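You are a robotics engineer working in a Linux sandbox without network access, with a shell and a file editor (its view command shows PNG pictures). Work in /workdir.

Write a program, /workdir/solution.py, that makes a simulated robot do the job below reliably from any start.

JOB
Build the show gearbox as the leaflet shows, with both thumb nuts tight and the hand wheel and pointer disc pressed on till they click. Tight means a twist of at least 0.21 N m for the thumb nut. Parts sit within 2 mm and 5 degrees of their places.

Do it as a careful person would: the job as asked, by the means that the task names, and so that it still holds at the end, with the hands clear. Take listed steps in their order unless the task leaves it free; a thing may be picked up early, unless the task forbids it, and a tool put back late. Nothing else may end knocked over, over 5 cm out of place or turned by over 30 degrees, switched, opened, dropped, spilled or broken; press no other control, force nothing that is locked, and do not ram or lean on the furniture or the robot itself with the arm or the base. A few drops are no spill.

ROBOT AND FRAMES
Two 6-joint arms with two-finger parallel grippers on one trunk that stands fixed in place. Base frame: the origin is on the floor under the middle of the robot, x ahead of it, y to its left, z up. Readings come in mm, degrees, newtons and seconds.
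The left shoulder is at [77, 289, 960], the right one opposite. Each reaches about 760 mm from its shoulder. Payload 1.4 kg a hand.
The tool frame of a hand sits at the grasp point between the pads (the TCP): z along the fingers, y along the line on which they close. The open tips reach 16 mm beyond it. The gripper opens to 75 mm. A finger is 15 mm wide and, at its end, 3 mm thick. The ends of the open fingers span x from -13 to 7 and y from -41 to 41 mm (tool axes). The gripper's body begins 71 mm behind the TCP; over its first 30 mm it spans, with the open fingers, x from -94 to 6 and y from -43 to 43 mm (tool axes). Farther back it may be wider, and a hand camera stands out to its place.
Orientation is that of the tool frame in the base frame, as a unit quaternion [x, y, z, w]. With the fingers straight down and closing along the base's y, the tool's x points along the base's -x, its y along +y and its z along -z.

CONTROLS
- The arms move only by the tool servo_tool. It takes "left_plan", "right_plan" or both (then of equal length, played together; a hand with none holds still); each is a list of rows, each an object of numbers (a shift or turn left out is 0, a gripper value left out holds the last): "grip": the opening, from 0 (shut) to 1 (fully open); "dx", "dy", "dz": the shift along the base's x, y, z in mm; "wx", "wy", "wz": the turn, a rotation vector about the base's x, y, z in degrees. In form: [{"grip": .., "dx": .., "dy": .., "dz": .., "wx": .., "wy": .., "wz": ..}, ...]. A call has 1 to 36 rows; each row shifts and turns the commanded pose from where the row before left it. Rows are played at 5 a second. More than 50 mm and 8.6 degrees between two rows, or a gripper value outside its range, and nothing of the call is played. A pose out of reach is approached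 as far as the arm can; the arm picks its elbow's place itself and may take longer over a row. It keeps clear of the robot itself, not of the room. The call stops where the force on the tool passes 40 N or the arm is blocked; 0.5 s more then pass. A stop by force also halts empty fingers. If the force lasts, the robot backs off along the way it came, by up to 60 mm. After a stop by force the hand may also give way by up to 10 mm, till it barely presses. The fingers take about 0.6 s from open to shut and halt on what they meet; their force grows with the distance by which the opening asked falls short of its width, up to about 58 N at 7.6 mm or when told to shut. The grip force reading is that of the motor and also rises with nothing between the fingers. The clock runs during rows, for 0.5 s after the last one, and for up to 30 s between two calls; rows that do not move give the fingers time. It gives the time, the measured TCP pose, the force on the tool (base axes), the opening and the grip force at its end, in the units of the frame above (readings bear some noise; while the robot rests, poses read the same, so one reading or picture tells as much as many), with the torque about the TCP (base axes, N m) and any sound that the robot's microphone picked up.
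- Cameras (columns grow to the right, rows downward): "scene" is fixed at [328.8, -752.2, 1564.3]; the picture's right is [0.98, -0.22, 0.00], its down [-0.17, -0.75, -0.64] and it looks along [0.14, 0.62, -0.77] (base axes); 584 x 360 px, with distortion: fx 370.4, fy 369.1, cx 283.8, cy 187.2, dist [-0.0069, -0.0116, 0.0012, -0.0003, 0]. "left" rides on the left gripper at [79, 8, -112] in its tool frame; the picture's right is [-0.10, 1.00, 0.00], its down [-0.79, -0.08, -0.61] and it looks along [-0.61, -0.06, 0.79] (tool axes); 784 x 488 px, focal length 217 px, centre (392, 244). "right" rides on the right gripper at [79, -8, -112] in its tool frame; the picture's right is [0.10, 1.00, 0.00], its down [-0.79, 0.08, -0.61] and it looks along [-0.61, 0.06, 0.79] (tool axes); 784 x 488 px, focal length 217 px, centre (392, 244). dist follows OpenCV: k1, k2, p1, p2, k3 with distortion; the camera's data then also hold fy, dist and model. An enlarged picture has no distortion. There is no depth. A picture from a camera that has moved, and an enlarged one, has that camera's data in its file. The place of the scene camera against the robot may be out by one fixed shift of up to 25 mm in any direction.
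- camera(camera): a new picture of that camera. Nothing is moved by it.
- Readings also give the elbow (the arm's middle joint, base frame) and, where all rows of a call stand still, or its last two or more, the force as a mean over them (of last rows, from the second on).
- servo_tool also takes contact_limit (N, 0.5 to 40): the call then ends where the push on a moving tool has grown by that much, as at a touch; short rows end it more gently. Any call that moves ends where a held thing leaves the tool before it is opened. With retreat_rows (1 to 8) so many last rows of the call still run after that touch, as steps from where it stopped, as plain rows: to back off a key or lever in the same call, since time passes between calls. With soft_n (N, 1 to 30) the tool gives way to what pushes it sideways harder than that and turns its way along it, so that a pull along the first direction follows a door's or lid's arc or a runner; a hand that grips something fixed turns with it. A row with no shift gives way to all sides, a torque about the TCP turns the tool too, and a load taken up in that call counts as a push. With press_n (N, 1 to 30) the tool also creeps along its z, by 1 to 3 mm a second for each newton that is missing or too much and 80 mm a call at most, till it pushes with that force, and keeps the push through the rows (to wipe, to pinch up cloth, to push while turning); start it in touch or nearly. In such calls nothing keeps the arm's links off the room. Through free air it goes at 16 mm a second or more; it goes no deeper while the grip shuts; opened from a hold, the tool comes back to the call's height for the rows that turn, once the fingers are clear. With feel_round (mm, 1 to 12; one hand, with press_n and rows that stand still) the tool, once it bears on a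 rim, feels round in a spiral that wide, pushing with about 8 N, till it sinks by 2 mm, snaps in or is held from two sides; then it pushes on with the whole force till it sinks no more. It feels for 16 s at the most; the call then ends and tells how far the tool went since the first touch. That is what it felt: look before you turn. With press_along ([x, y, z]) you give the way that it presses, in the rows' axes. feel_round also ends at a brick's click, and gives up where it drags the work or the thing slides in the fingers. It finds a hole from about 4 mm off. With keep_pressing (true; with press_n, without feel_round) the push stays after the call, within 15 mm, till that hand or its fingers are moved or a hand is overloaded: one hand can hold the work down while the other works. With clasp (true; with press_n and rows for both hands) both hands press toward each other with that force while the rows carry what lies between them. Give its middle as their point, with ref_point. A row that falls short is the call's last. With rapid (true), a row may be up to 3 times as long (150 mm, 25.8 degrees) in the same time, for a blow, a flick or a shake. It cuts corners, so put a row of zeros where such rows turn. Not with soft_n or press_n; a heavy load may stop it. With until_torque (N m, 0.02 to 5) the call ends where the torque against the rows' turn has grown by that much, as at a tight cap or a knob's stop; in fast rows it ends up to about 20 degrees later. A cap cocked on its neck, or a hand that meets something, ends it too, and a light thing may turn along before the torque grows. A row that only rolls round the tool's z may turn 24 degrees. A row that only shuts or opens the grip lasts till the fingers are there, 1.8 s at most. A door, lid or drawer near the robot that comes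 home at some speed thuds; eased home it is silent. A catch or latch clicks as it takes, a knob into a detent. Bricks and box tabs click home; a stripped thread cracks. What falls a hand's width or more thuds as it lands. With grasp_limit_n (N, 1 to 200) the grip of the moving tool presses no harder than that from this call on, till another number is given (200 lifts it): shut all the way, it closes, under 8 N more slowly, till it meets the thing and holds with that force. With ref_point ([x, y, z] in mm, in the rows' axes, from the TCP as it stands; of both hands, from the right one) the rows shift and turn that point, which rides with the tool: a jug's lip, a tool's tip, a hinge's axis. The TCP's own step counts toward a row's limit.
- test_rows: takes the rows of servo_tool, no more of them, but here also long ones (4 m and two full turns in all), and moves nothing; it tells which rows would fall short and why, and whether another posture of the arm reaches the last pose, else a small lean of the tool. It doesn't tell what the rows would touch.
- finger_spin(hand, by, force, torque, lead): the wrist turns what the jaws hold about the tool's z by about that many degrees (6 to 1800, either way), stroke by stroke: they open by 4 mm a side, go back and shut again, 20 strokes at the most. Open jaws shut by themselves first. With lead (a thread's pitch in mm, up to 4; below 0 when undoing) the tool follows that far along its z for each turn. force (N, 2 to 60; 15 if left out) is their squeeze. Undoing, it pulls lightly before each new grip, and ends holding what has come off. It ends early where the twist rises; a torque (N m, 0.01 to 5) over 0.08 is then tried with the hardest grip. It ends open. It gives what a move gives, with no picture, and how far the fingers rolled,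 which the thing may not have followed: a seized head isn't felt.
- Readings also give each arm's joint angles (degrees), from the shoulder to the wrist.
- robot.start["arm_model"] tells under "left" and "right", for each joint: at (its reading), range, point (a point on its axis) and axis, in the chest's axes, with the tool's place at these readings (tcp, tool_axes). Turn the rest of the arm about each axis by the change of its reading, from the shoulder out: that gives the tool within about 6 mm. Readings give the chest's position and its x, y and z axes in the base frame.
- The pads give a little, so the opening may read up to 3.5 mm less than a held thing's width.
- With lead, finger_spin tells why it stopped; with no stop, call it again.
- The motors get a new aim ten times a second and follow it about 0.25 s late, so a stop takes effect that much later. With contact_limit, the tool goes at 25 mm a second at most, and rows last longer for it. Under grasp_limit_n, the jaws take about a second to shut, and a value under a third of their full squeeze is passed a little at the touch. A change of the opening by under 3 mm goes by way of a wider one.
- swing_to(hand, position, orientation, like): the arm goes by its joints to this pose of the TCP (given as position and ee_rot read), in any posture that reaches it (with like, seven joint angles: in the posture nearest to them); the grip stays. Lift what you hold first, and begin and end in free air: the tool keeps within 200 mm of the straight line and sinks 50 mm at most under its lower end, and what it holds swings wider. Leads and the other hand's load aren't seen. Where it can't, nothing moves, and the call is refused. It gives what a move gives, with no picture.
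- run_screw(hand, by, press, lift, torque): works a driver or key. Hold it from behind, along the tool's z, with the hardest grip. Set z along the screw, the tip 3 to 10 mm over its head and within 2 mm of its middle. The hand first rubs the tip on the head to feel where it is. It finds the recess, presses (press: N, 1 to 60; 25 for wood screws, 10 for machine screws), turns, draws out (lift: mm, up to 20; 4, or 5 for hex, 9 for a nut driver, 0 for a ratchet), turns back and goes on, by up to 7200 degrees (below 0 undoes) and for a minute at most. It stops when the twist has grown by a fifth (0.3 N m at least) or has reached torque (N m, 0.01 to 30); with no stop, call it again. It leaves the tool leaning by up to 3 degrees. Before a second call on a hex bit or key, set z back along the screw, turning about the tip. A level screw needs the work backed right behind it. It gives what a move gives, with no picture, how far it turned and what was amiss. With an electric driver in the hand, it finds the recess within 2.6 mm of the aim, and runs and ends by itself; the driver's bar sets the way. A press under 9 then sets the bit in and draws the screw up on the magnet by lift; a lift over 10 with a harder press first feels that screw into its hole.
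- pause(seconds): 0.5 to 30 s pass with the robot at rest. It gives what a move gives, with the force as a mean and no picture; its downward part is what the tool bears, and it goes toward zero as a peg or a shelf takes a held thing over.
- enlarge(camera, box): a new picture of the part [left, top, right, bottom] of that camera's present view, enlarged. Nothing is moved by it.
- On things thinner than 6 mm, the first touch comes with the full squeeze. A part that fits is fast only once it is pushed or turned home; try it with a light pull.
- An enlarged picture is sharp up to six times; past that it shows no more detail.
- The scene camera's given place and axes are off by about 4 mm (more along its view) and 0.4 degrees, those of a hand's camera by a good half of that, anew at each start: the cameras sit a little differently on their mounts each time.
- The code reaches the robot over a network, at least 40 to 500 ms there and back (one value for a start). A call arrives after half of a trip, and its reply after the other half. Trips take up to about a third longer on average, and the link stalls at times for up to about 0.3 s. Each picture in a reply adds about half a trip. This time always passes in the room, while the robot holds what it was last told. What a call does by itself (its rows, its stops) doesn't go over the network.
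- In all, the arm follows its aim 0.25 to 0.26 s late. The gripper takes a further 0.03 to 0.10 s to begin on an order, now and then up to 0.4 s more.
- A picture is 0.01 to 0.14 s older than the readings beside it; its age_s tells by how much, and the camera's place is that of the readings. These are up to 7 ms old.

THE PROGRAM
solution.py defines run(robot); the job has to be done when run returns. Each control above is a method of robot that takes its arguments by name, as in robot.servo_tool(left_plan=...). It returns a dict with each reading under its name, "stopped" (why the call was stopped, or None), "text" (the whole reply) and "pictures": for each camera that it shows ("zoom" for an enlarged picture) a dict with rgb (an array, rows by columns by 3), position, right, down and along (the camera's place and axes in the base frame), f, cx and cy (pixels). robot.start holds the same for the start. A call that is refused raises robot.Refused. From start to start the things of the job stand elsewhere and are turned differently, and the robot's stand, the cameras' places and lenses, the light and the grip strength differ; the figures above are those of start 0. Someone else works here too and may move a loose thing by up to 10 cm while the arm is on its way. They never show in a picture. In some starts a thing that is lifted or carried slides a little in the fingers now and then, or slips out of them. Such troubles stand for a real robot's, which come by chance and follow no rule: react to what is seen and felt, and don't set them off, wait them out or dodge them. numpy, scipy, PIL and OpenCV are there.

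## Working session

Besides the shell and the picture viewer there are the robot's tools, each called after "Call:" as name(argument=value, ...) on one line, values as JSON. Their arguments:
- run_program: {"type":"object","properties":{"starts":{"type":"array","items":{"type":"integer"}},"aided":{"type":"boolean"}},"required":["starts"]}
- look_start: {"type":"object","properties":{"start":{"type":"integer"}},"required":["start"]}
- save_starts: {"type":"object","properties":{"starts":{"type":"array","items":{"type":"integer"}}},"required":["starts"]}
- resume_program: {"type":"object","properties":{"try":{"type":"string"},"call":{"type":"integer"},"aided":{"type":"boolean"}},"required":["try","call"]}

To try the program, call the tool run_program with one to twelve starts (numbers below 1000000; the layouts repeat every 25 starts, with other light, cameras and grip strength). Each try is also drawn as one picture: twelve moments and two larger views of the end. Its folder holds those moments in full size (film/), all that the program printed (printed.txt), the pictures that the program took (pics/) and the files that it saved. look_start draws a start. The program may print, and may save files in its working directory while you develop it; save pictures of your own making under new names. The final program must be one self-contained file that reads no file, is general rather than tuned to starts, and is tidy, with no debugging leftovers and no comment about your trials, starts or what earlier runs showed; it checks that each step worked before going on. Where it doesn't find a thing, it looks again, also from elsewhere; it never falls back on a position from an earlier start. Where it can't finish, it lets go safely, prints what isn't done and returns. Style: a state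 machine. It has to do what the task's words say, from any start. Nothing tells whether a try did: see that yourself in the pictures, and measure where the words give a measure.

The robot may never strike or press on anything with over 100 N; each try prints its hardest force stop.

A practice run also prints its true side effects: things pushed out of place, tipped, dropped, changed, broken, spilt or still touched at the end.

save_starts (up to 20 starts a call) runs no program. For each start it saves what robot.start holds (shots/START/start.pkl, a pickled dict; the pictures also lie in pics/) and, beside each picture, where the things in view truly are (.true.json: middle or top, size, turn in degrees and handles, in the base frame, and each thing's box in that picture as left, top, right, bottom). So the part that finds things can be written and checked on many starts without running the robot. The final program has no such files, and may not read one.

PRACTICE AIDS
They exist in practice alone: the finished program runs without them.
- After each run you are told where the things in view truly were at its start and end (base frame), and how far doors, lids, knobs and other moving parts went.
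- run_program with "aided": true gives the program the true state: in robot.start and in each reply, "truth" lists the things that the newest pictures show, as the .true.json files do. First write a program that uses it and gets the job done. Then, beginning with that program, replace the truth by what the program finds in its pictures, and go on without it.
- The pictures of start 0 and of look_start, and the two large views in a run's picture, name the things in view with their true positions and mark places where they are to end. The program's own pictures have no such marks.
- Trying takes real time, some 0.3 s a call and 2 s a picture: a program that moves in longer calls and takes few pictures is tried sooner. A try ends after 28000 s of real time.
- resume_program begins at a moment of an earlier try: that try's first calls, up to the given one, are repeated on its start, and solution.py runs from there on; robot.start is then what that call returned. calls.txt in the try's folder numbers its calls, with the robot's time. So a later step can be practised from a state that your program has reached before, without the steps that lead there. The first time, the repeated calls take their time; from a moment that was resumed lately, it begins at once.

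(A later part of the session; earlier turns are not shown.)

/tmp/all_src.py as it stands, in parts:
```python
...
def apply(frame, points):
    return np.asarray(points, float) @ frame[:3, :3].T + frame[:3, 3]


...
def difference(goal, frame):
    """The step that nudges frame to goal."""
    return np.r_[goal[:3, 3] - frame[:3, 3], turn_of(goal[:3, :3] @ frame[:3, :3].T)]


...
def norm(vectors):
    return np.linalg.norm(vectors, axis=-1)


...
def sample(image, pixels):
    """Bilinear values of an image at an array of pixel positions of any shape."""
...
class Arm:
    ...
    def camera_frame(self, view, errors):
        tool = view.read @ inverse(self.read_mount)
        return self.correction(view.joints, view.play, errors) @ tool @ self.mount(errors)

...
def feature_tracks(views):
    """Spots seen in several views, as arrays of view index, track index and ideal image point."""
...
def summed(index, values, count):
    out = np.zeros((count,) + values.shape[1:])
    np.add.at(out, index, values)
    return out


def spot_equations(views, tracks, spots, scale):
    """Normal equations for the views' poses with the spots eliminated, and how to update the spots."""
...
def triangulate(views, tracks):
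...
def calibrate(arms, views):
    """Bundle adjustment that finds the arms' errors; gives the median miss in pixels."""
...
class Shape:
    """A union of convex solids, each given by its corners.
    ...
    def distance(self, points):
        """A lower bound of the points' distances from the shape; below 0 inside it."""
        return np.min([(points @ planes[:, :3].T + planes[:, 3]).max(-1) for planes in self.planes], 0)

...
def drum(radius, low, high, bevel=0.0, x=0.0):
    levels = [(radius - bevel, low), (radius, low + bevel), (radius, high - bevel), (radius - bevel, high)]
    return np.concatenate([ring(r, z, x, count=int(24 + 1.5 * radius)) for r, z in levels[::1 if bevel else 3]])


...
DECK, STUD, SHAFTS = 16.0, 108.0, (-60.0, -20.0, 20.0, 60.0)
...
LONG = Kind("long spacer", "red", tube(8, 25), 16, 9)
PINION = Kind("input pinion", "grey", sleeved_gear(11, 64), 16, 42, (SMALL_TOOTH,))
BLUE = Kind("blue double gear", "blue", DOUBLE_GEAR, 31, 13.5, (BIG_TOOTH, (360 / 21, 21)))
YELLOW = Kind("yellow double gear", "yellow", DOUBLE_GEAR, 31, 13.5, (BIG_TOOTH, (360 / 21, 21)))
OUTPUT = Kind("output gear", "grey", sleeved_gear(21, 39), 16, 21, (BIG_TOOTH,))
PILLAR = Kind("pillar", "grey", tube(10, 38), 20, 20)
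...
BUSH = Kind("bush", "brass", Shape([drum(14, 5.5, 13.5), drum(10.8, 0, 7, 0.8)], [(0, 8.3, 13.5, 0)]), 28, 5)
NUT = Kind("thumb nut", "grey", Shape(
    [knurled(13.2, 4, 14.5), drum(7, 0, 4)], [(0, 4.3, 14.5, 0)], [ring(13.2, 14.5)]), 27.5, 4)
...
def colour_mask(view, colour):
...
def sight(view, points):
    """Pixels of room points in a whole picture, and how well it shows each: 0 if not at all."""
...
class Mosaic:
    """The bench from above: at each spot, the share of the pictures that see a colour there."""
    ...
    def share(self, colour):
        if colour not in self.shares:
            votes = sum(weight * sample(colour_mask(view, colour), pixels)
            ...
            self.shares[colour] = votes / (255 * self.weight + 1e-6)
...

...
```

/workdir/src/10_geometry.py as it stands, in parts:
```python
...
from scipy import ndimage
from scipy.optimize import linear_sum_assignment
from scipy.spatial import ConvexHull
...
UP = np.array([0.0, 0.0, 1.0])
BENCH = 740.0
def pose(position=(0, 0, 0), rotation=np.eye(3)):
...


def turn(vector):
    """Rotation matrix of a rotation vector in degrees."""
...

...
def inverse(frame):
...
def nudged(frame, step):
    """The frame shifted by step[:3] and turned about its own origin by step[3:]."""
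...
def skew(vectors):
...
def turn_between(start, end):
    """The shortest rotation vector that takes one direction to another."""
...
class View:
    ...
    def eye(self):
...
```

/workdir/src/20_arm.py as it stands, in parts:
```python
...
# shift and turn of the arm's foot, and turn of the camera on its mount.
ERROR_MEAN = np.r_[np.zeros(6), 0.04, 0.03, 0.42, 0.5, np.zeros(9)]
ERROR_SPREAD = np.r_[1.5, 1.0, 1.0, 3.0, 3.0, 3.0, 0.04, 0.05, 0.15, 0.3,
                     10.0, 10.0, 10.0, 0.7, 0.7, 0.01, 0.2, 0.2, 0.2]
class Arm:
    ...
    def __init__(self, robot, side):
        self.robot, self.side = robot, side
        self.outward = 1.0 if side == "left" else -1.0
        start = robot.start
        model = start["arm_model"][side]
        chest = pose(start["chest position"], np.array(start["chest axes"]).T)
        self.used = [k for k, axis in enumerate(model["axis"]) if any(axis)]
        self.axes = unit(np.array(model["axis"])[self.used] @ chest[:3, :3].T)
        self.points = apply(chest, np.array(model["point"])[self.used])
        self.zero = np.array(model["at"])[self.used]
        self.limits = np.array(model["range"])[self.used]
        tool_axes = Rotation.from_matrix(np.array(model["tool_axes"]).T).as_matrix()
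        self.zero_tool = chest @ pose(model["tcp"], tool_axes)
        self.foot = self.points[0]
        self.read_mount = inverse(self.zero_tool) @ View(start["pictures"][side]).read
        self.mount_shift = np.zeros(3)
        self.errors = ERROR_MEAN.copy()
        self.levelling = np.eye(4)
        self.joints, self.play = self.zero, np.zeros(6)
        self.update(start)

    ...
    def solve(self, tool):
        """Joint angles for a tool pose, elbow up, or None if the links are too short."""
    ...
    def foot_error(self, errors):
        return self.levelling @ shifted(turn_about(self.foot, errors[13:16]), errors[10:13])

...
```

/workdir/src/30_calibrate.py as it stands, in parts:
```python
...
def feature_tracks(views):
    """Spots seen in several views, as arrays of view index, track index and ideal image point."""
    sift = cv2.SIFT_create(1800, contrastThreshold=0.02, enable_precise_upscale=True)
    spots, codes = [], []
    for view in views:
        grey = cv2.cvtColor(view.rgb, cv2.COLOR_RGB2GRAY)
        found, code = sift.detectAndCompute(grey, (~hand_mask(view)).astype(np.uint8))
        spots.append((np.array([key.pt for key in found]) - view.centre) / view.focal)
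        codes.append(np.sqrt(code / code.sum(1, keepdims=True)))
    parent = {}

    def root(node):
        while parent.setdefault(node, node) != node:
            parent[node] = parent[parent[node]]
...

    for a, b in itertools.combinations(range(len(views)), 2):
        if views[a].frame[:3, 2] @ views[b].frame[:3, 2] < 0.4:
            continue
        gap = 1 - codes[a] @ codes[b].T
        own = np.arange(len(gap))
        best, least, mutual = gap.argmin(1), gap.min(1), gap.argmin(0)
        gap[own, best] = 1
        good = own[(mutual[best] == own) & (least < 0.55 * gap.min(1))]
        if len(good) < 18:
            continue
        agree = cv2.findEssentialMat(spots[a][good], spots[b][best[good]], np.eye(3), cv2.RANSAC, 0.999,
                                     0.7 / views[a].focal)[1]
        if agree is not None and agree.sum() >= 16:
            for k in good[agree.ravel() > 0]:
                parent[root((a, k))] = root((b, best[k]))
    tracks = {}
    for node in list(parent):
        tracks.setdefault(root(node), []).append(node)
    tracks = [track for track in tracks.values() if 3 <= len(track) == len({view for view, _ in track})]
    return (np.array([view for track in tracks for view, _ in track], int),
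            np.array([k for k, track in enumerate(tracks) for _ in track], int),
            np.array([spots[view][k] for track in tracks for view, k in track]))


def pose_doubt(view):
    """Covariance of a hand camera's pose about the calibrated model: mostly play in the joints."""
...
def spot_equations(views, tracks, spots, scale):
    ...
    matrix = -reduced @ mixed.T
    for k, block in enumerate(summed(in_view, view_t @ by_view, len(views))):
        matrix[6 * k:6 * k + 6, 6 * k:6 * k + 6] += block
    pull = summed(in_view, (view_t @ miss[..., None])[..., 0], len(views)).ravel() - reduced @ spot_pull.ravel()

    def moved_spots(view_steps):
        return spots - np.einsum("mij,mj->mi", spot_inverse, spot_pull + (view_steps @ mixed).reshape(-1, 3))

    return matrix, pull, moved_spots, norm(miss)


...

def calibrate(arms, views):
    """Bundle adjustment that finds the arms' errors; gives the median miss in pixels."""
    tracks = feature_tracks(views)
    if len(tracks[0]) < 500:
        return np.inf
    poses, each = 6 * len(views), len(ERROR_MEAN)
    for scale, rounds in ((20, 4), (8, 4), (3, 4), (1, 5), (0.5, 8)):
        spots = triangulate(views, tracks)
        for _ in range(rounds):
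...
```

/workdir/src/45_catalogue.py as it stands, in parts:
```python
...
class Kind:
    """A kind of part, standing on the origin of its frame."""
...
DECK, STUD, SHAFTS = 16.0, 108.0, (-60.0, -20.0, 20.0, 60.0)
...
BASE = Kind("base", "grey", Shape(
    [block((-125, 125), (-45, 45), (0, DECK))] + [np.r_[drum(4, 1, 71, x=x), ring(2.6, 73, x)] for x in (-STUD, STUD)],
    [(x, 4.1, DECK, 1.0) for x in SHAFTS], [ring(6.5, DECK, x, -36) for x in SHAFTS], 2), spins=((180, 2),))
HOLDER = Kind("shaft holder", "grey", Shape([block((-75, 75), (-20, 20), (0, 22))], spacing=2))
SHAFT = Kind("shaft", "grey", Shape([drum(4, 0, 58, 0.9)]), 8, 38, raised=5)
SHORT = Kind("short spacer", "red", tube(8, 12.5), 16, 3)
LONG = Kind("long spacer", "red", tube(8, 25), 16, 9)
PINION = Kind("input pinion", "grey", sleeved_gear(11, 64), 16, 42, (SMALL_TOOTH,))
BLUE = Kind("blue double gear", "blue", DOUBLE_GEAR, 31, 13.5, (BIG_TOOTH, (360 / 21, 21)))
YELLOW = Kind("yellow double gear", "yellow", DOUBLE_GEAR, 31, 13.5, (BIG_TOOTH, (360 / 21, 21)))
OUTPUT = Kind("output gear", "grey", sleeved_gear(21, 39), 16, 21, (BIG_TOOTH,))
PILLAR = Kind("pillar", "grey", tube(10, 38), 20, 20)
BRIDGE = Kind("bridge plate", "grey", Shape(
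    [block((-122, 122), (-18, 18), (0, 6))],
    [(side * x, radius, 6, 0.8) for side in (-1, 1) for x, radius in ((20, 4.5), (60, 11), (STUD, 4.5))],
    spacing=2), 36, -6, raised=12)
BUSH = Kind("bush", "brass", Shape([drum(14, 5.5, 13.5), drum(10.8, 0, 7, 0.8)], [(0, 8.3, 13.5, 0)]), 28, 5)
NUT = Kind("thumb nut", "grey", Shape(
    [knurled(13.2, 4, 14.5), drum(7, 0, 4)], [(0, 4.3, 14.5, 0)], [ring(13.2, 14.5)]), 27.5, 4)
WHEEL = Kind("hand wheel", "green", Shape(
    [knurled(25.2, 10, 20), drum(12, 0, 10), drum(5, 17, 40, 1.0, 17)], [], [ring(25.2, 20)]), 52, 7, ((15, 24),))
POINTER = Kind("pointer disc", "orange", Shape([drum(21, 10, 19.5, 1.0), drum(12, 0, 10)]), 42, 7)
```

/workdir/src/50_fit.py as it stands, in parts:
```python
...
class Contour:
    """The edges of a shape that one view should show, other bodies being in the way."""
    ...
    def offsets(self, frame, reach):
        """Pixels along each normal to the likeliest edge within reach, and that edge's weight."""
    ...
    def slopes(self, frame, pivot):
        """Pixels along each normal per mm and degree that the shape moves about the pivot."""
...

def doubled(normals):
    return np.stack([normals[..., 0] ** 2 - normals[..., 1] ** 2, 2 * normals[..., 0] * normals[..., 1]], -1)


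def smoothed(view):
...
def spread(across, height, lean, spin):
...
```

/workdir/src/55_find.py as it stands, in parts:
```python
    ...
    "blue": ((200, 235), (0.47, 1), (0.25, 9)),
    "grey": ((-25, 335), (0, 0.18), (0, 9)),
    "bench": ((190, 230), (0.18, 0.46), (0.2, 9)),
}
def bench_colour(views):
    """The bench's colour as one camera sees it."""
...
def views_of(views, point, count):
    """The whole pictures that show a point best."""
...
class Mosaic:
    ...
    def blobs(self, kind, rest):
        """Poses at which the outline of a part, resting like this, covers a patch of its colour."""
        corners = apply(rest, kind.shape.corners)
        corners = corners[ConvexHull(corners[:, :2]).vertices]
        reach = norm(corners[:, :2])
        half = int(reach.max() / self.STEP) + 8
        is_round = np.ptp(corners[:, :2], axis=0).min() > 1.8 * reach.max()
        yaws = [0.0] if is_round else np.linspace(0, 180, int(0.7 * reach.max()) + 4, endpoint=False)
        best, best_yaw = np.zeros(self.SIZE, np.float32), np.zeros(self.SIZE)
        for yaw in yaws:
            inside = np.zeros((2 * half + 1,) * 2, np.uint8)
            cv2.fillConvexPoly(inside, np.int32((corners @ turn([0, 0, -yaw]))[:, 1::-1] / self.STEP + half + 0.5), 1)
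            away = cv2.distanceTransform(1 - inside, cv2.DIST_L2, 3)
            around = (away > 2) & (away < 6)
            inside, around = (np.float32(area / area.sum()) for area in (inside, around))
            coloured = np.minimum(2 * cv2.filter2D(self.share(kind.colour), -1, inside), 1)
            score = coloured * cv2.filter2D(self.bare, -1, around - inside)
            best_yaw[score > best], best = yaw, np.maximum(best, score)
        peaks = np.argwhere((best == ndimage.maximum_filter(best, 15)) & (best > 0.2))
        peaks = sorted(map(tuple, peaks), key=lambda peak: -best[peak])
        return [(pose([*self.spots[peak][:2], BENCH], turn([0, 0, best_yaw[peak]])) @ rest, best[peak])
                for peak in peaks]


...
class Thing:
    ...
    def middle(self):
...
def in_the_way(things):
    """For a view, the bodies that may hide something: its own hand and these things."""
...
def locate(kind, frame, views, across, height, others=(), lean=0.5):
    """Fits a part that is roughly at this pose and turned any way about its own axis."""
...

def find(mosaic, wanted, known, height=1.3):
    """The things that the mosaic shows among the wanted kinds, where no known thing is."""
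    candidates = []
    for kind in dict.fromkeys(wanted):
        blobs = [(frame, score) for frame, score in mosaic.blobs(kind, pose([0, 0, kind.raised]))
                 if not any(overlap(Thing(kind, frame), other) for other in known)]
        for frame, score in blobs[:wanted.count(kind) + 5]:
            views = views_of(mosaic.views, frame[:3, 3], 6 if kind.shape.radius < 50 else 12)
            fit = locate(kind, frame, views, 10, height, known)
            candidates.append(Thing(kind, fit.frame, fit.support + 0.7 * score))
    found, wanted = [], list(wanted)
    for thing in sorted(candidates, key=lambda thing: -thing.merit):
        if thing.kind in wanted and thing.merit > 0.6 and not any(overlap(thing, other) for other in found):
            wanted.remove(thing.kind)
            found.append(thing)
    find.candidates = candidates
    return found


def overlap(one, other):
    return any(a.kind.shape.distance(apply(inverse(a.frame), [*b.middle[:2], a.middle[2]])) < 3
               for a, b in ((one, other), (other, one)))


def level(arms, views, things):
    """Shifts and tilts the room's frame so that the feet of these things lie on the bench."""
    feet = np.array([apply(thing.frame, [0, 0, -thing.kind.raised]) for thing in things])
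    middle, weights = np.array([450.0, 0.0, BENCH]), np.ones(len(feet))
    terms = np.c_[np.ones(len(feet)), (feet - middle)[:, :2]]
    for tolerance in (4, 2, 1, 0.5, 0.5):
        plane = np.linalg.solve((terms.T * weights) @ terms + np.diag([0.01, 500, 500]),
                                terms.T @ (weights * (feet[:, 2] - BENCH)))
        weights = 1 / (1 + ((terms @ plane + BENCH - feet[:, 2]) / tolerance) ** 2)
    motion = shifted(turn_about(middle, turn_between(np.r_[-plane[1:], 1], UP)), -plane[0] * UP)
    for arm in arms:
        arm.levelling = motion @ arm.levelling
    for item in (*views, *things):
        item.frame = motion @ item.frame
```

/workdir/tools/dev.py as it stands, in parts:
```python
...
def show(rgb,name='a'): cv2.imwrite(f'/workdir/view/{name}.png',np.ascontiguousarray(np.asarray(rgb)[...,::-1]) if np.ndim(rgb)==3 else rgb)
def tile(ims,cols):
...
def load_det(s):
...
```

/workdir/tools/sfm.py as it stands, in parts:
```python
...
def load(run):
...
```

```bash
cd /workdir && cat > /tmp/a.py <<'EOF'
exec(open('/workdir/tools/dev.py').read())
s=sys.argv[1]
arms0,V0,truth=pickle.load(open(f'cache/cal{s}.pkl','rb')); V0=V0[:24]
tr=feature_tracks(V0); spots=triangulate(V0,tr)
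for _ in range(4):
    m,p,mv,miss=spot_equations(V0,tr,spots,.5); spots=mv(np.zeros(144))
print(len(spots),'per view',np.bincount(tr[0]))
side=np.array([v.arm.outward for v in V0])[tr[0]]; both=(summed(tr[1],side>0,len(spots))>0)&(summed(tr[1],side<0,len(spots))>0)
near=(abs(spots[:,2]-755)<30)&(spots[:,0]<660)&(spots[:,1]<400); print('both',both.sum(),'on bench',near.sum(),'both+bench',(near&both).sum(),'bench per view',np.bincount(tr[0][near[tr[1]]]))
ft=feature_tracks
for name,f in [('base',lambda q:q),('f+.5%',lambda q:q/1.005),('f-.5%',lambda q:q*1.005),('k+',lambda q:q*(1+.001*(q*q).sum(1))[:,None]),('k-',lambda q:q*(1-.001*(q*q).sum(1))[:,None]),('cx+1',lambda q:q+[1/217,0]),('cx-1',lambda q:q-[1/217,0]),('cy+1',lambda q:q+[0,1/217]),('cy-1',lambda q:q-[0,1/217])]:
    arms,V=copy.deepcopy((arms0,V0)); t=(tr[0],tr[1],f(tr[2])); feature_tracks=lambda v:t
    r=calibrate(arms,V); D=[difference(v.frame,v.arm.camera_frame(v,v.arm.errors)) for v in V]; print(name,round(r,4),np.std(D,0),flush=True)
EOF
export OMP_NUM_THREADS=1; (python3 /tmp/a.py 9 > /tmp/o1 2>&1 &  python3 /tmp/a.py 5 >/tmp/o2 2>&1; wait); cat /tmp/o1 /tmp/o2
```

```text
221 per view [  8 116   1  17  95   7 130   7  31   0  17   0  17  13   0  15   3  63   6  57  25  23  88  17]
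both 186 on bench 7 both+bench 7 bench per view [0 0 0 0 0 0 1 0 5 0 6 0 0 0 0 0 2 0 4 0 3 1 0 1]
base 0.1755 [0.09 0.11 0.05 0.01 0.01 0.04]
f+.5% 0.1727 [0.09 0.11 0.05 0.01 0.01 0.03]
f-.5% 0.1803 [0.1  0.12 0.06 0.02 0.01 0.04]
k+ 0.1727 [0.11 0.14 0.06 0.02 0.01 0.04]
k- 0.1734 [0.08 0.09 0.04 0.01 0.01 0.03]
cx+1 0.173 [0.11 0.15 0.05 0.02 0.01 0.04]
cx-1 0.1739 [0.09 0.1  0.04 0.01 0.01 0.03]
cy+1 0.1697 [0.08 0.11 0.04 0.01 0.01 0.04]
cy-1 0.1799 [0.11 0.13 0.06 0.02 0.01 0.04]
424 per view [  7  94   2  57 111   0 179   1  50   6   7  13 129 146   6  43  30  91  44 157  75 124 170 113]
both 291 on bench 90 both+bench 54 bench per view [ 4 25  0  8 20  0 34  1  1  5  6 11 34 50  2  3 21 11 27 20  6 44 21 33]
base 0.1919 [0.12 0.18 0.05 0.02 0.01 0.05]
f+.5% 0.1978 [0.12 0.13 0.05 0.01 0.02 0.04]
f-.5% 0.2011 [0.17 0.28 0.06 0.02 0.02 0.07]
k+ 0.1983 [0.11 0.19 0.06 0.02 0.01 0.05]
k- 0.1924 [0.13 0.18 0.04 0.02 0.01 0.05]
cx+1 0.1989 [0.13 0.16 0.06 0.02 0.02 0.04]
cx-1 0.1927 [0.14 0.21 0.05 0.02 0.02 0.05]
cy+1 0.1955 [0.11 0.14 0.04 0.01 0.01 0.04]
cy-1 0.1972 [0.14 0.22 0.06 0.02 0.02 0.06]
```

```bash
cd /workdir && cat > /tmp/a.py <<'EOF'
exec(open('/workdir/tools/dev.py').read())
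I=np.full((700,1500,3),255,np.uint8); rng=np.random.default_rng(0)
cols={'bench':(150,200,255),'base':(255,150,0),'pillar':(255,0,0),'thumb nut':(200,0,200),'output gear':(0,0,0),'blue double gear':(0,0,255),'input pinion':(0,200,0)}
pts=[]
for s in ('0','1','2c','4','5','7','9'):
    arms,A,truth,T=load_det(s); V=A[:24]; M=Mosaic(V,0); ok=np.argwhere(ndimage.minimum_filter(M.share('bench'),15)>.8); P={'bench':M.spots[tuple(ok[rng.choice(len(ok),300)].T)]}
    off=np.median([t.frame[:2,3]-x['centre'][:2] for t in T for x in truth if norm(t.frame[:2,3]-x['centre'][:2])<20],0)
    P['pillar']=np.concatenate([np.r_[x['centre'][:2]+off,759]+rng.uniform(-1,1,(8,3))*[2,2,14] for x in truth if x['name']=='pillar'])
    for t in T:
        n=t.kind.name
        if n=='base': P[n]=apply(t.frame,rng.uniform(-1,1,(30,3))*[100,25,0]+[0,0,16])
        elif n in cols and n!='pillar' and n not in P: P[n]=apply(t.frame,rng.uniform(-1,1,(12,3))*[.5*t.kind.shape.radius]*np.array([1,1,0])+[0,0,9])
    for v in V:
        colour_mask(v,'bench')
        for n,p in P.items():
            px,w=sight(v,p); h=sample(v.cache['hsv'],px[w>.1]); pts+=[(n,x) for x in h]
pts.sort(key=lambda p:p[0]!='bench')
for n,(h,sat,val) in pts:
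    blue=sat*np.cos(np.radians(h-211)); cv2.circle(I,(int(150+blue*700),int(690-val*500)),1,cols[n],-1); cv2.circle(I,(int(900+blue*700),int(350-sat*np.sin(np.radians(h-211))*1400)),1,cols[n],-1)
for k in range(0,9):
    for o in (150,900): cv2.line(I,(o+70*k,0),(o+70*k,700),(128,128,128)); cv2.putText(I,str(k/10),(o+70*k,12),0,.4,(0,0,0))
for k in range(0,14,2): cv2.line(I,(0,690-50*k),(750,690-50*k),(128,128,128)); cv2.putText(I,str(k/10),(0,688-50*k),0,.4,(0,0,0))
for k in range(-2,3): cv2.line(I,(780,350-140*k),(1500,350-140*k),(128,128,128)); cv2.putText(I,str(k/10),(780,348-140*k),0,.4,(0,0,0))
show(I)
EOF
python3 /tmp/a.py
```

```text
(no output)
```

View /workdir/view/a.png

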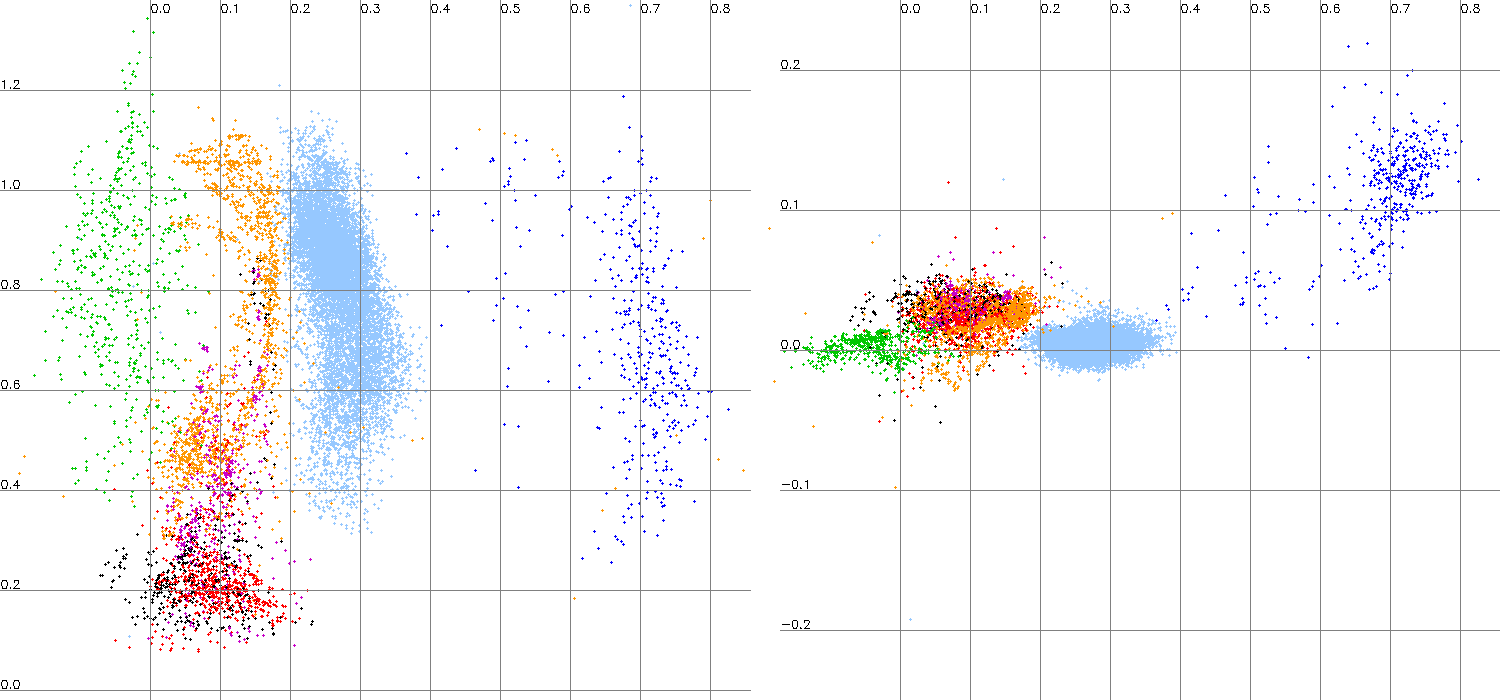

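```bash
cd /workdir && python3 - <<'EOF'
p='/workdir/src/55_find.py'; s=open(p).read()
s=s.replace('''    "grey": ((-25, 335), (0, 0.18), (0, 9)),
    "bench": ((190, 230), (0.18, 0.46), (0.2, 9)),''','''    "grey": ((-25, 335), (0, 0.2), (0, 9)),
    "bench": ((198, 222), (0.2, 0.44), (0.28, 9)),''')
s=s.replace('''        peaks = np.argwhere((best == ndimage.maximum_filter(best, 15)) & (best > 0.2))''','''        best = cv2.GaussianBlur(best, (0, 0), 1)
        peaks = np.argwhere((best == ndimage.maximum_filter(best, 15)) & (best > 0.2))''')
a=s.index('def find(');
s=s[:a]+'''def find(mosaic, wanted, known, height=1.3):
    """The things that the mosaic shows among the wanted kinds, where no known thing is."""
    candidates = []
    for kind in dict.fromkeys(wanted):
        blobs = [(frame, score) for frame, score in mosaic.blobs(kind, pose([0, 0, kind.raised]))
                 if not any(overlap(Thing(kind, frame), other) for other in known)]
        missing = wanted.count(kind)
        for frame, score in blobs[:14]:
            views = views_of(mosaic.views, frame[:3, 3], 6 if kind.shape.radius < 50 else 12)
            fit = locate(kind, frame, views, 10, height, known)
            if fit.support > 0.45:
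                candidates.append(Thing(kind, fit.frame, fit.support + 0.4 * score))
            missing -= fit.support > 0.72
            if not missing:
                break
    found, wanted = [], list(wanted)
    for thing in sorted(candidates, key=lambda thing: -thing.merit):
        if thing.kind in wanted and not any(overlap(thing, other) for other in found):
            wanted.remove(thing.kind)
            found.append(thing)
    find.candidates = candidates
    return found


def overlap(one, other):
    return any(a.kind.shape.distance(apply(inverse(a.frame), [*b.middle[:2], a.frame[2, 3] + 3])) < 3
               for a, b in ((one, other), (other, one)))


def thing_equations(views, things, reach):
    """Normal equations for the views' poses from the outlines of things that stand on the bench."""
    matrix, pull, updates = np.zeros((6 * len(views),) * 2), np.zeros(6 * len(views)), []
    for thing in things:
        centre, hiding = thing.frame[:3, 3], in_the_way([other for other in things if other is not thing])
        own = np.linalg.inv(spread(10, 0.4, 0.25, 5))
        own_pull = own @ difference(thing.frame, standing(thing.frame, thing.kind.raised))
        mixed = np.zeros((len(pull), 6))
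        for view in views_of(views, centre, 14):
            contour = Contour(view, thing.kind.shape, thing.frame, hiding(view), most=300)
            if len(contour.index) > 8:
                block, drag = contour.equations(thing.frame, reach)
                carry = -np.block([[np.eye(3), -np.radians(skew(centre - view.eye))], [np.zeros((3, 3)), np.eye(3)]])
                part = slice(6 * views.index(view), 6 * views.index(view) + 6)
                own, own_pull, mixed[part] = own + block, own_pull - drag, carry.T @ block
                matrix[part, part] += carry.T @ block @ carry
                pull[part] -= carry.T @ drag
        matrix -= mixed @ np.linalg.solve(own, mixed.T)
        pull -= mixed @ np.linalg.solve(own, own_pull)
        updates.append((own, own_pull, mixed))

    def move_things(view_steps):
        for thing, (own, own_pull, mixed) in zip(things, updates):
            thing.frame = nudged(thing.frame, -np.linalg.solve(own, own_pull + view_steps @ mixed))

    return matrix, pull, move_things


def standing(frame, height=0.0):
    """The pose set upright, at this height above the bench."""
    return pose([*frame[:2, 3], BENCH + height], turn(turn_between(frame[:3, 2], UP)) @ frame[:3, :3])


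def calibrate_by_things(arms, views, things, reaches):
    for reach in reaches:
        matrix, pull, move_things = thing_equations(views, things, reach)
        move_things(adjust(arms, views, matrix, pull))
'''
open(p,'w').write(s)

p='/workdir/src/50_fit.py'; s=open(p).read()
s=s.replace('''

def doubled(''','''
    def equations(self, frame, reach):
        """Robust normal equations for the step that takes the shape onto the picture's edges."""
        slopes, (offsets, strength) = self.slopes(frame, frame[:3, 3]), self.offsets(frame, reach)
        noise = np.hypot(0.45, 0.1 * self.scale)
        weight = strength / (1 + (offsets / max(0.6 * reach * self.scale, 1.5 * noise)) ** 2) ** 2 / (3 * noise) ** 2
        return (slopes.T * weight) @ slopes, slopes.T @ (weight * offsets)


def doubled(''')
open(p,'w').write(s)

p='/workdir/src/30_calibrate.py'; s=open(p).read()
a=s.index('def calibrate(')
s=s[:a]+'''def adjust(arms, views, view_matrix, view_pull):
    """One Gauss-Newton step for the views' poses and the arms' errors; gives the views' steps."""
    poses, each = 6 * len(views), len(ERROR_MEAN)
    matrix = block_diag(view_matrix, np.diag(np.tile(ERROR_SPREAD, len(arms)) ** -2))
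    pull = np.concatenate([view_pull] + [(arm.errors - ERROR_MEAN) / ERROR_SPREAD ** 2 for arm in arms])
    for k, view in enumerate(views):
        arm = view.arm
        model = arm.camera_frame(view, arm.errors)
        by_error = [difference(model, arm.camera_frame(view, arm.errors + 0.01 * step)) * 100 for step in np.eye(each)]
        slope = np.r_[np.eye(6), by_error]
        index = np.r_[6 * k + np.arange(6), poses + each * arms.index(arm) + np.arange(each)]
        weighted = slope @ np.linalg.inv(pose_doubt(view))
        matrix[np.ix_(index, index)] += weighted @ slope.T
        pull[index] += weighted @ difference(view.frame, model)
    step = -np.linalg.solve(matrix, pull)
    for view, part in zip(views, step[:poses].reshape(-1, 6)):
        view.frame = nudged(view.frame, part)
    for arm, part in zip(arms, step[poses:].reshape(-1, each)):
        arm.errors = arm.errors + part
    return step[:poses]


def calibrate_by_spots(arms, views):
    """Bundle adjustment that finds the arms' errors roughly; False if the pictures share too few spots."""
    tracks = feature_tracks(views)
    if len(tracks[0]) < 300:
        return False
    for scale in (20, 8, 3, 1, 0.5):
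        spots = triangulate(views, tracks)
        for _ in range(4):
            matrix, pull, moved_spots = spot_equations(views, tracks, spots, scale)
            spots = moved_spots(adjust(arms, views, matrix, pull))
    return True
'''
s=s.replace("return matrix, pull, moved_spots, norm(miss)","return matrix, pull, moved_spots")
s=s.replace("grey = cv2.cvtColor(view.rgb, cv2.COLOR_RGB2GRAY)","grey = cv2.cvtColor(smoothed(view), cv2.COLOR_RGB2GRAY).astype(np.uint8)")
s=s.replace("least < 0.55 *","least < 0.6 *").replace("len(good) < 18","len(good) < 14").replace("agree.sum() >= 16","agree.sum() >= max(12, 0.4 * len(good))").replace("if 3 <= len(track) ==","if len(track) ==")
open(p,'w').write(s)
p='/workdir/src/10_geometry.py'; s=open(p).read()
s=s.replace("from scipy.optimize import linear_sum_assignment","from scipy.linalg import block_diag")
open(p,'w').write(s)
p='/workdir/src/20_arm.py'; s=open(p).read()
s=s.replace("        self.levelling = np.eye(4)\n","").replace("self.levelling @ ","")
s=s.replace("0.04, 0.03, 0.42, 0.5,","0.045, 0.015, 0.34, 0.48,").replace("0.04, 0.05, 0.15, 0.3,","0.02, 0.02, 0.12, 0.12,")
open(p,'w').write(s)
p='/workdir/src/45_catalogue.py'; s=open(p).read()
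s=s.replace('''SHAFT = Kind(''','''FULL_HOLDER = Kind("holder with the shafts", "grey", Shape(
    [HOLDER.shape.corners] + [drum(4, 5, 63, 0.9, x) for x in SHAFTS], spacing=2))
SHAFT = Kind(''')
open(p,'w').write(s)
EOF
cat > tools/det.py <<'EOF'
exec(open('/workdir/tools/dev.py').read())
KIT=[OUTPUT,PINION,NUT,NUT,PILLAR,PILLAR,SHORT,SHORT,LONG,BLUE,YELLOW,BUSH,BUSH,WHEEL,POINTER]
for s in sys.argv[1:]:
    arms,A,truth=pickle.load(open(f'cache/cal{s}.pkl','rb')); V=A[:24]; t0=time.time(); tt=[]
    for a in arms: a.errors=ERROR_MEAN.copy()
    for v in V: v.frame=v.arm.camera_frame(v,v.arm.errors)
    ft=feature_tracks; tr=ft(V); print(np.bincount(tr[0])); feature_tracks=lambda v:tr; calibrate_by_spots(arms,V); feature_tracks=ft; tt.append(time.time()-t0); F0=[v.frame for v in V]
    for a in arms: a.bench_colour=bench_colour([v for v in V if v.arm is a])
    T=find(Mosaic(V,12),[BASE,BRIDGE,SHORT,SHORT,LONG,BUSH,BUSH,POINTER,NUT,NUT],[],9); z1=[round(t.frame[2,3]-BENCH-t.kind.raised,1) for t in T]; tt.append(time.time()-t0)
    calibrate_by_things(arms,V,T,(4,3,2,1.2)); tt.append(time.time()-t0)
    T=find(Mosaic(V,17),[BASE,BRIDGE,FULL_HOLDER],[]); C=find.candidates
    T+=find(Mosaic(V,9),KIT,T); C=C+find.candidates; tt.append(time.time()-t0)
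    calibrate_by_things(arms,V,T,(2,1.2,.7,.7)); tt.append(time.time()-t0)
    print(s,len(T),'times',np.diff(tt,prepend=0),np.array(z1),'res',np.std([difference(v.frame,v.arm.camera_frame(v,v.arm.errors)) for v in V],0))
    print('  ',' '.join(f'{t.kind.name[:7]}:{t.merit:.2f}/{t.frame[2,3]-BENCH-t.kind.raised:.1f}' for t in T))
    print('   rejected',' '.join(f'{t.kind.name[:7]}:{t.merit:.2f}{"o" if any(overlap(t,u) for u in T) else ""}' for t in sorted(C,key=lambda t:-t.merit) if t not in T and t.merit>.7))
    D=np.array([np.r_[t.frame[:2,3],x['centre'][:2]] for t in T for x in truth if norm(t.frame[:2,3]-x['centre'][:2])<17 and 'shaft' not in x['name']]); a,b=D[:,0]+1j*D[:,1],D[:,2]+1j*D[:,3]; c=np.polyfit(a,b,1); print('   scale',abs(c[0]).round(4),'rms',np.std(np.polyval(c,a)-b).round(2))
    for v in A[24:]: v.frame=v.arm.camera_frame(v,v.arm.errors)
    for v in A: v.cache={}
    pickle.dump((arms,A,truth,[(t.kind.name,t.frame) for t in T]),open(f'cache/det{s}.pkl','wb'))
EOF
export OMP_NUM_THREADS=1; (python3 tools/det.py 0 1 2c 4 > /tmp/o1 2>&1 &  python3 tools/det.py 5 7 9 >/tmp/o2 2>&1; wait); cat /tmp/o1 /tmp/o2
```

```text
[136 428  16 149 285  54 399  65 207 104 119 106 191 202   0  80  40  99 100 192 158 254 275 309]
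0 18 times [18.14  9.    1.57 11.55  2.6 ] [-0.7  1.6 -0.9 -0.6 -1.4  1.7 -0.8  2.5  0.4 -1.6] res [0.19 0.26 0.06 0.02 0.02 0.06]
   holder :1.25/-0.4 bridge :1.18/0.6 base:1.12/-0.1 yellow :1.26/0.3 bush:1.23/-0.0 thumb n:1.23/-0.2 hand wh:1.23/-0.0 short s:1.21/0.0 thumb n:1.20/-0.2 pillar:1.19/-0.0 long sp:1.19/0.2 bush:1.18/-0.3 pointer:1.18/-0.1 pillar:1.17/0.1 output :1.14/0.1 input p:1.12/0.1 blue do:1.12/-0.1 short s:1.04/0.1
   rejected holder :0.87 thumb n:0.84o
   scale 0.9987 rms 0.42
[120 451  25 156 290  54 466  74 247 118 168 176 209 249  33 120  92  96 155 215 268 264 355 315]
1 18 times [18.41 11.87  1.43 12.17  2.56] [-5.  -3.1 -0.8  0.3 -0.5 -0.8 -0.8 -5.8 -3.5 -5.7] res [0.18 0.3  0.07 0.03 0.02 0.06]
   holder :1.22/-0.4 bridge :1.18/0.2 base:1.09/-0.2 hand wh:1.29/-0.0 bush:1.29/-0.5 bush:1.28/-0.1 thumb n:1.26/-0.1 pointer:1.22/-0.2 thumb n:1.21/-0.0 input p:1.21/0.3 pillar:1.21/-0.0 yellow :1.20/0.2 short s:1.20/0.1 short s:1.18/0.1 long sp:1.17/0.3 pillar:1.17/0.1 output :1.14/-0.0 blue do:1.12/0.2
   rejected long sp:0.88o holder :0.87 long sp:0.82o
   scale 0.9975 rms 0.4
[227 513  25 185 311  28 473 256 174 227 127 249 254 354  24 168 158  66 239 321 209 237 348 296]
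2c 18 times [12.81 22.26  1.5  20.62  2.8 ] [-3.1 -2.8 -4.2 -2.8 -2.  -4.5 -3.9 -4.7 -6.1 -7.4] res [0.15 0.24 0.06 0.02 0.02 0.06]
   holder :1.19/-0.6 bridge :1.13/0.4 base:1.04/-0.1 hand wh:1.27/-0.2 bush:1.22/-0.1 bush:1.21/-0.2 thumb n:1.21/-0.2 thumb n:1.20/0.4 pillar:1.20/-0.1 long sp:1.18/0.2 pillar:1.17/0.1 output :1.17/-0.1 short s:1.15/0.1 yellow :1.15/0.5 pointer:1.14/-0.3 short s:1.13/-0.0 blue do:1.11/0.2 input p:1.07/0.1
   rejected holder :0.79 output :0.79 input p:0.76
   scale 0.9976 rms 0.25
[105 396   0 141 250  43 430  97 204  12 154  52  97  87  14 128  35 133  62 315 191 269 344 272]
4 18 times [15.07  8.73  1.55 12.19  2.77] [ 1.9  2.1 -0.1 -1.6 -3.1  0.7 -2.3  3.4  3.1  0.4] res [0.12 0.2  0.07 0.02 0.02 0.05]
   bridge :1.20/0.2 holder :1.18/-0.5 base:1.11/-0.1 bush:1.29/-0.2 hand wh:1.27/-0.1 thumb n:1.27/0.0 bush:1.26/-0.2 pillar:1.26/0.1 thumb n:1.25/-0.1 yellow :1.23/0.2 pointer:1.20/-0.1 input p:1.20/0.1 long sp:1.20/0.1 short s:1.20/0.1 pillar:1.19/0.1 short s:1.16/0.2 blue do:1.13/0.2 output :1.13/-0.2
   rejected holder :0.88
   scale 0.9994 rms 0.41
[ 70 371  39 281 375  32 470  55 186  49 136  62 230 249  28  81  75 178 110 389 181 277 430 290]
5 18 times [17.38 21.14  1.26 15.54  2.46] [-3.5 -2.  -5.9 -1.2 -4.7 -3.7 -1.  -3.  -1.9] res [0.15 0.25 0.06 0.03 0.02 0.05]
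   holder :1.23/-0.4 bridge :1.20/0.2 base:1.12/-0.2 pointer:1.27/0.0 bush:1.25/-0.2 hand wh:1.22/-0.1 pillar:1.20/0.1 thumb n:1.19/-0.1 yellow :1.19/0.2 short s:1.18/0.1 long sp:1.18/-0.0 bush:1.16/-0.3 pillar:1.15/0.0 short s:1.13/0.1 output :1.11/-0.1 thumb n:1.10/0.4 blue do:1.03/0.2 input p:1.00/0.3
   rejected holder :0.88 long sp:0.84o long sp:0.84o
   scale 0.9986 rms 0.4
[200 503  15 132 285  71 402  90 154 341 198 272 203 414   0 175 178  12 344 244 158 235 288 284]
7 18 times [19.11 12.83  1.37 11.06  2.78] [-0.  -6.5 -2.1 -3.5 -2.5 -5.  -3.7 10.6] res [0.17 0.29 0.07 0.03 0.02 0.07]
   holder :1.24/-0.4 bridge :1.21/0.2 base:1.14/-0.1 bush:1.27/-0.0 thumb n:1.27/0.1 bush:1.26/0.1 input p:1.23/0.2 yellow :1.22/0.2 thumb n:1.22/-0.1 pointer:1.20/-0.3 long sp:1.19/0.1 short s:1.19/-0.0 short s:1.17/0.1 output :1.14/-0.0 blue do:1.14/0.3 hand wh:1.13/0.0 pillar:1.12/-0.0 pillar:1.05/-0.2
   rejected long sp:0.83o holder :0.82
   scale 0.9989 rms 0.33
[ 65 358  20 178 255  33 484  80 223  54  93  47 134 118  24 109  72 156 103 321 238 210 433 218]
9 18 times [17.44 12.22  1.33 12.61  2.64] [-0.7 -2.  -1.7  0.1 -5.6 -1.3 -2.7 -5.5  7. ] res [0.17 0.23 0.09 0.03 0.02 0.05]
   holder :1.25/-0.3 bridge :1.20/0.1 base:1.12/-0.1 pointer:1.33/-0.1 hand wh:1.31/0.1 bush:1.30/-0.0 thumb n:1.26/-0.0 pillar:1.24/0.1 thumb n:1.24/0.1 long sp:1.23/0.2 short s:1.22/0.3 bush:1.20/-0.2 output :1.19/-0.1 blue do:1.16/0.0 pillar:1.16/-0.1 short s:1.08/-0.1 yellow :1.06/-0.0 input p:1.05/-0.0
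   rejected long sp:0.87o short s:0.86o holder :0.86
   scale 0.9992 rms 0.39
```

```bash
cd /workdir
sed -n '1,200p' runs/004_start11/printed.txt | grep -E '^d[xyz] ' | awk '{print $1,$2,$4,$5,$6}' | tr -d '[],' | paste - - - | column -t | head -30; grep -E '^dz' runs/004_start11/printed.txt | sed -E 's/.*\] (\[[^]]*\]) \[[^]]*\] None/\1/' | tr '\n' ' '
```

```text
[0.5, 0.4, -0.6] [-0.2, -0.4, -1.5] [0.5, -0.4, -0.1] [-1.0, -0.5, -0.6] [0.6, 0.8, -0.3] [-3.9, -0.5, -1.4] [-3.7, -1.4, -0.4] [0.4, 0.2, -0.5] [-0.1, 0.2, -0.1] [1.1, -0.1, -0.2] [-0.5, 0.1, 1.1] [0.6, 0.3, 1.2] [1.4, 0.6, 0.6] [0.7, 0.6, 0.1] [-0.1, -1.4, 0.2] [2.3, 0.4, 0.9] [1.1, 0.6, -0.1] [0.3, 0.0, 0.7] [3.8, 1.8, 0.5] [0.0, -0.2, 0.1] [-0.4, 0.6, 0.7] [3.4, 0.7, 0.3] [-1.1, -0.8, -0.1] [-0.7, -0.4, 0.4] bash: column: command not found
```

```bash
cd /workdir && grep -E '^d[xyz] ' runs/004_start11/printed.txt | awk '{print $1,$2,$4,$5,$6}' | tr -d '[],' | paste - - - - | head -30
```

```text
dx 1 428.4 -196.2 877.6	dx 1 430.0 -195.3 877.8	dx 1 431.0 -193.8 877.8	dx 1 432.3 -195.1 877.9
dx 1 432.9 -194.4 878.2	dx 1 434.2 -194.6 878.5	dx 1 434.8 -194.7 878.8	dx 1 436.0 -194.4 878.3
dx -1 436.0 -194.4 878.3	dx -1 436.0 -194.4 878.3	dx -1 433.6 -194.3 876.7	dx -1 432.1 -195.5 874.8
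dx -1 431.1 -195.3 873.9	dx -1 430.3 -195.2 875.0	dx -1 429.9 -195.4 875.2	dx -1 428.0 -195.2 874.0
dx -1 427.6 -195.4 874.3	dx -1 426.1 -196.0 874.0	dx -1 425.9 -196.7 874.3	dx -1 423.8 -196.2 874.2
dx 1 424.1 -196.6 874.5	dx 1 426.8 -195.8 876.6	dx 1 427.3 -195.8 876.9	dx 1 428.2 -196.3 877.4
dy 1 428.3 -195.2 877.4	dy 1 429.0 -194.0 877.3	dy 1 429.0 -193.4 877.5	dy 1 428.6 -192.3 877.5
dy 1 428.7 -192.4 877.5	dy 1 429.8 -191.3 877.6	dy 1 429.7 -190.2 877.8	dy 1 429.5 -188.7 877.8
dy -1 429.5 -188.7 877.8	dy -1 429.6 -189.3 877.8	dy -1 429.7 -190.1 877.8	dy -1 429.5 -190.5 877.6
dy -1 428.8 -191.5 876.8	dy -1 428.8 -191.5 876.8	dy -1 429.2 -193.1 876.9	dy -1 429.6 -194.0 876.8
dy -1 429.8 -194.8 876.8	dy -1 428.7 -196.0 875.6	dy -1 428.8 -197.3 875.3	dy -1 428.4 -197.4 874.9
dy 1 428.4 -197.4 874.9	dy 1 428.3 -197.1 874.9	dy 1 428.2 -196.5 874.8	dy 1 428.1 -196.2 874.8
dz 1 428.0 -196.0 874.9	dz 1 427.8 -196.0 875.1	dz 1 427.8 -195.9 875.8	dz 1 428.5 -195.8 877.2
dz 1 428.6 -196.3 877.6	dz 1 427.6 -195.5 878.1	dz 1 427.6 -197.0 879.9	dz 1 427.8 -196.7 880.7
dz -1 428.3 -196.2 880.9	dz -1 428.4 -196.5 881.0	dz -1 428.7 -196.2 880.7	dz -1 429.1 -195.9 880.7
dz -1 428.4 -195.8 879.6	dz -1 428.1 -195.9 878.0	dz -1 428.1 -195.9 878.0	dz -1 428.6 -196.4 876.8
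dz -1 428.1 -196.0 875.7	dz -1 428.1 -195.9 875.7	dz -1 429.6 -196.9 875.6	dz -1 429.5 -195.9 875.3
dz 1 429.5 -195.9 875.3	dz 1 429.6 -196.2 875.5	dz 1 429.2 -196.2 875.5	dz 1 429.2 -196.1 875.4
```

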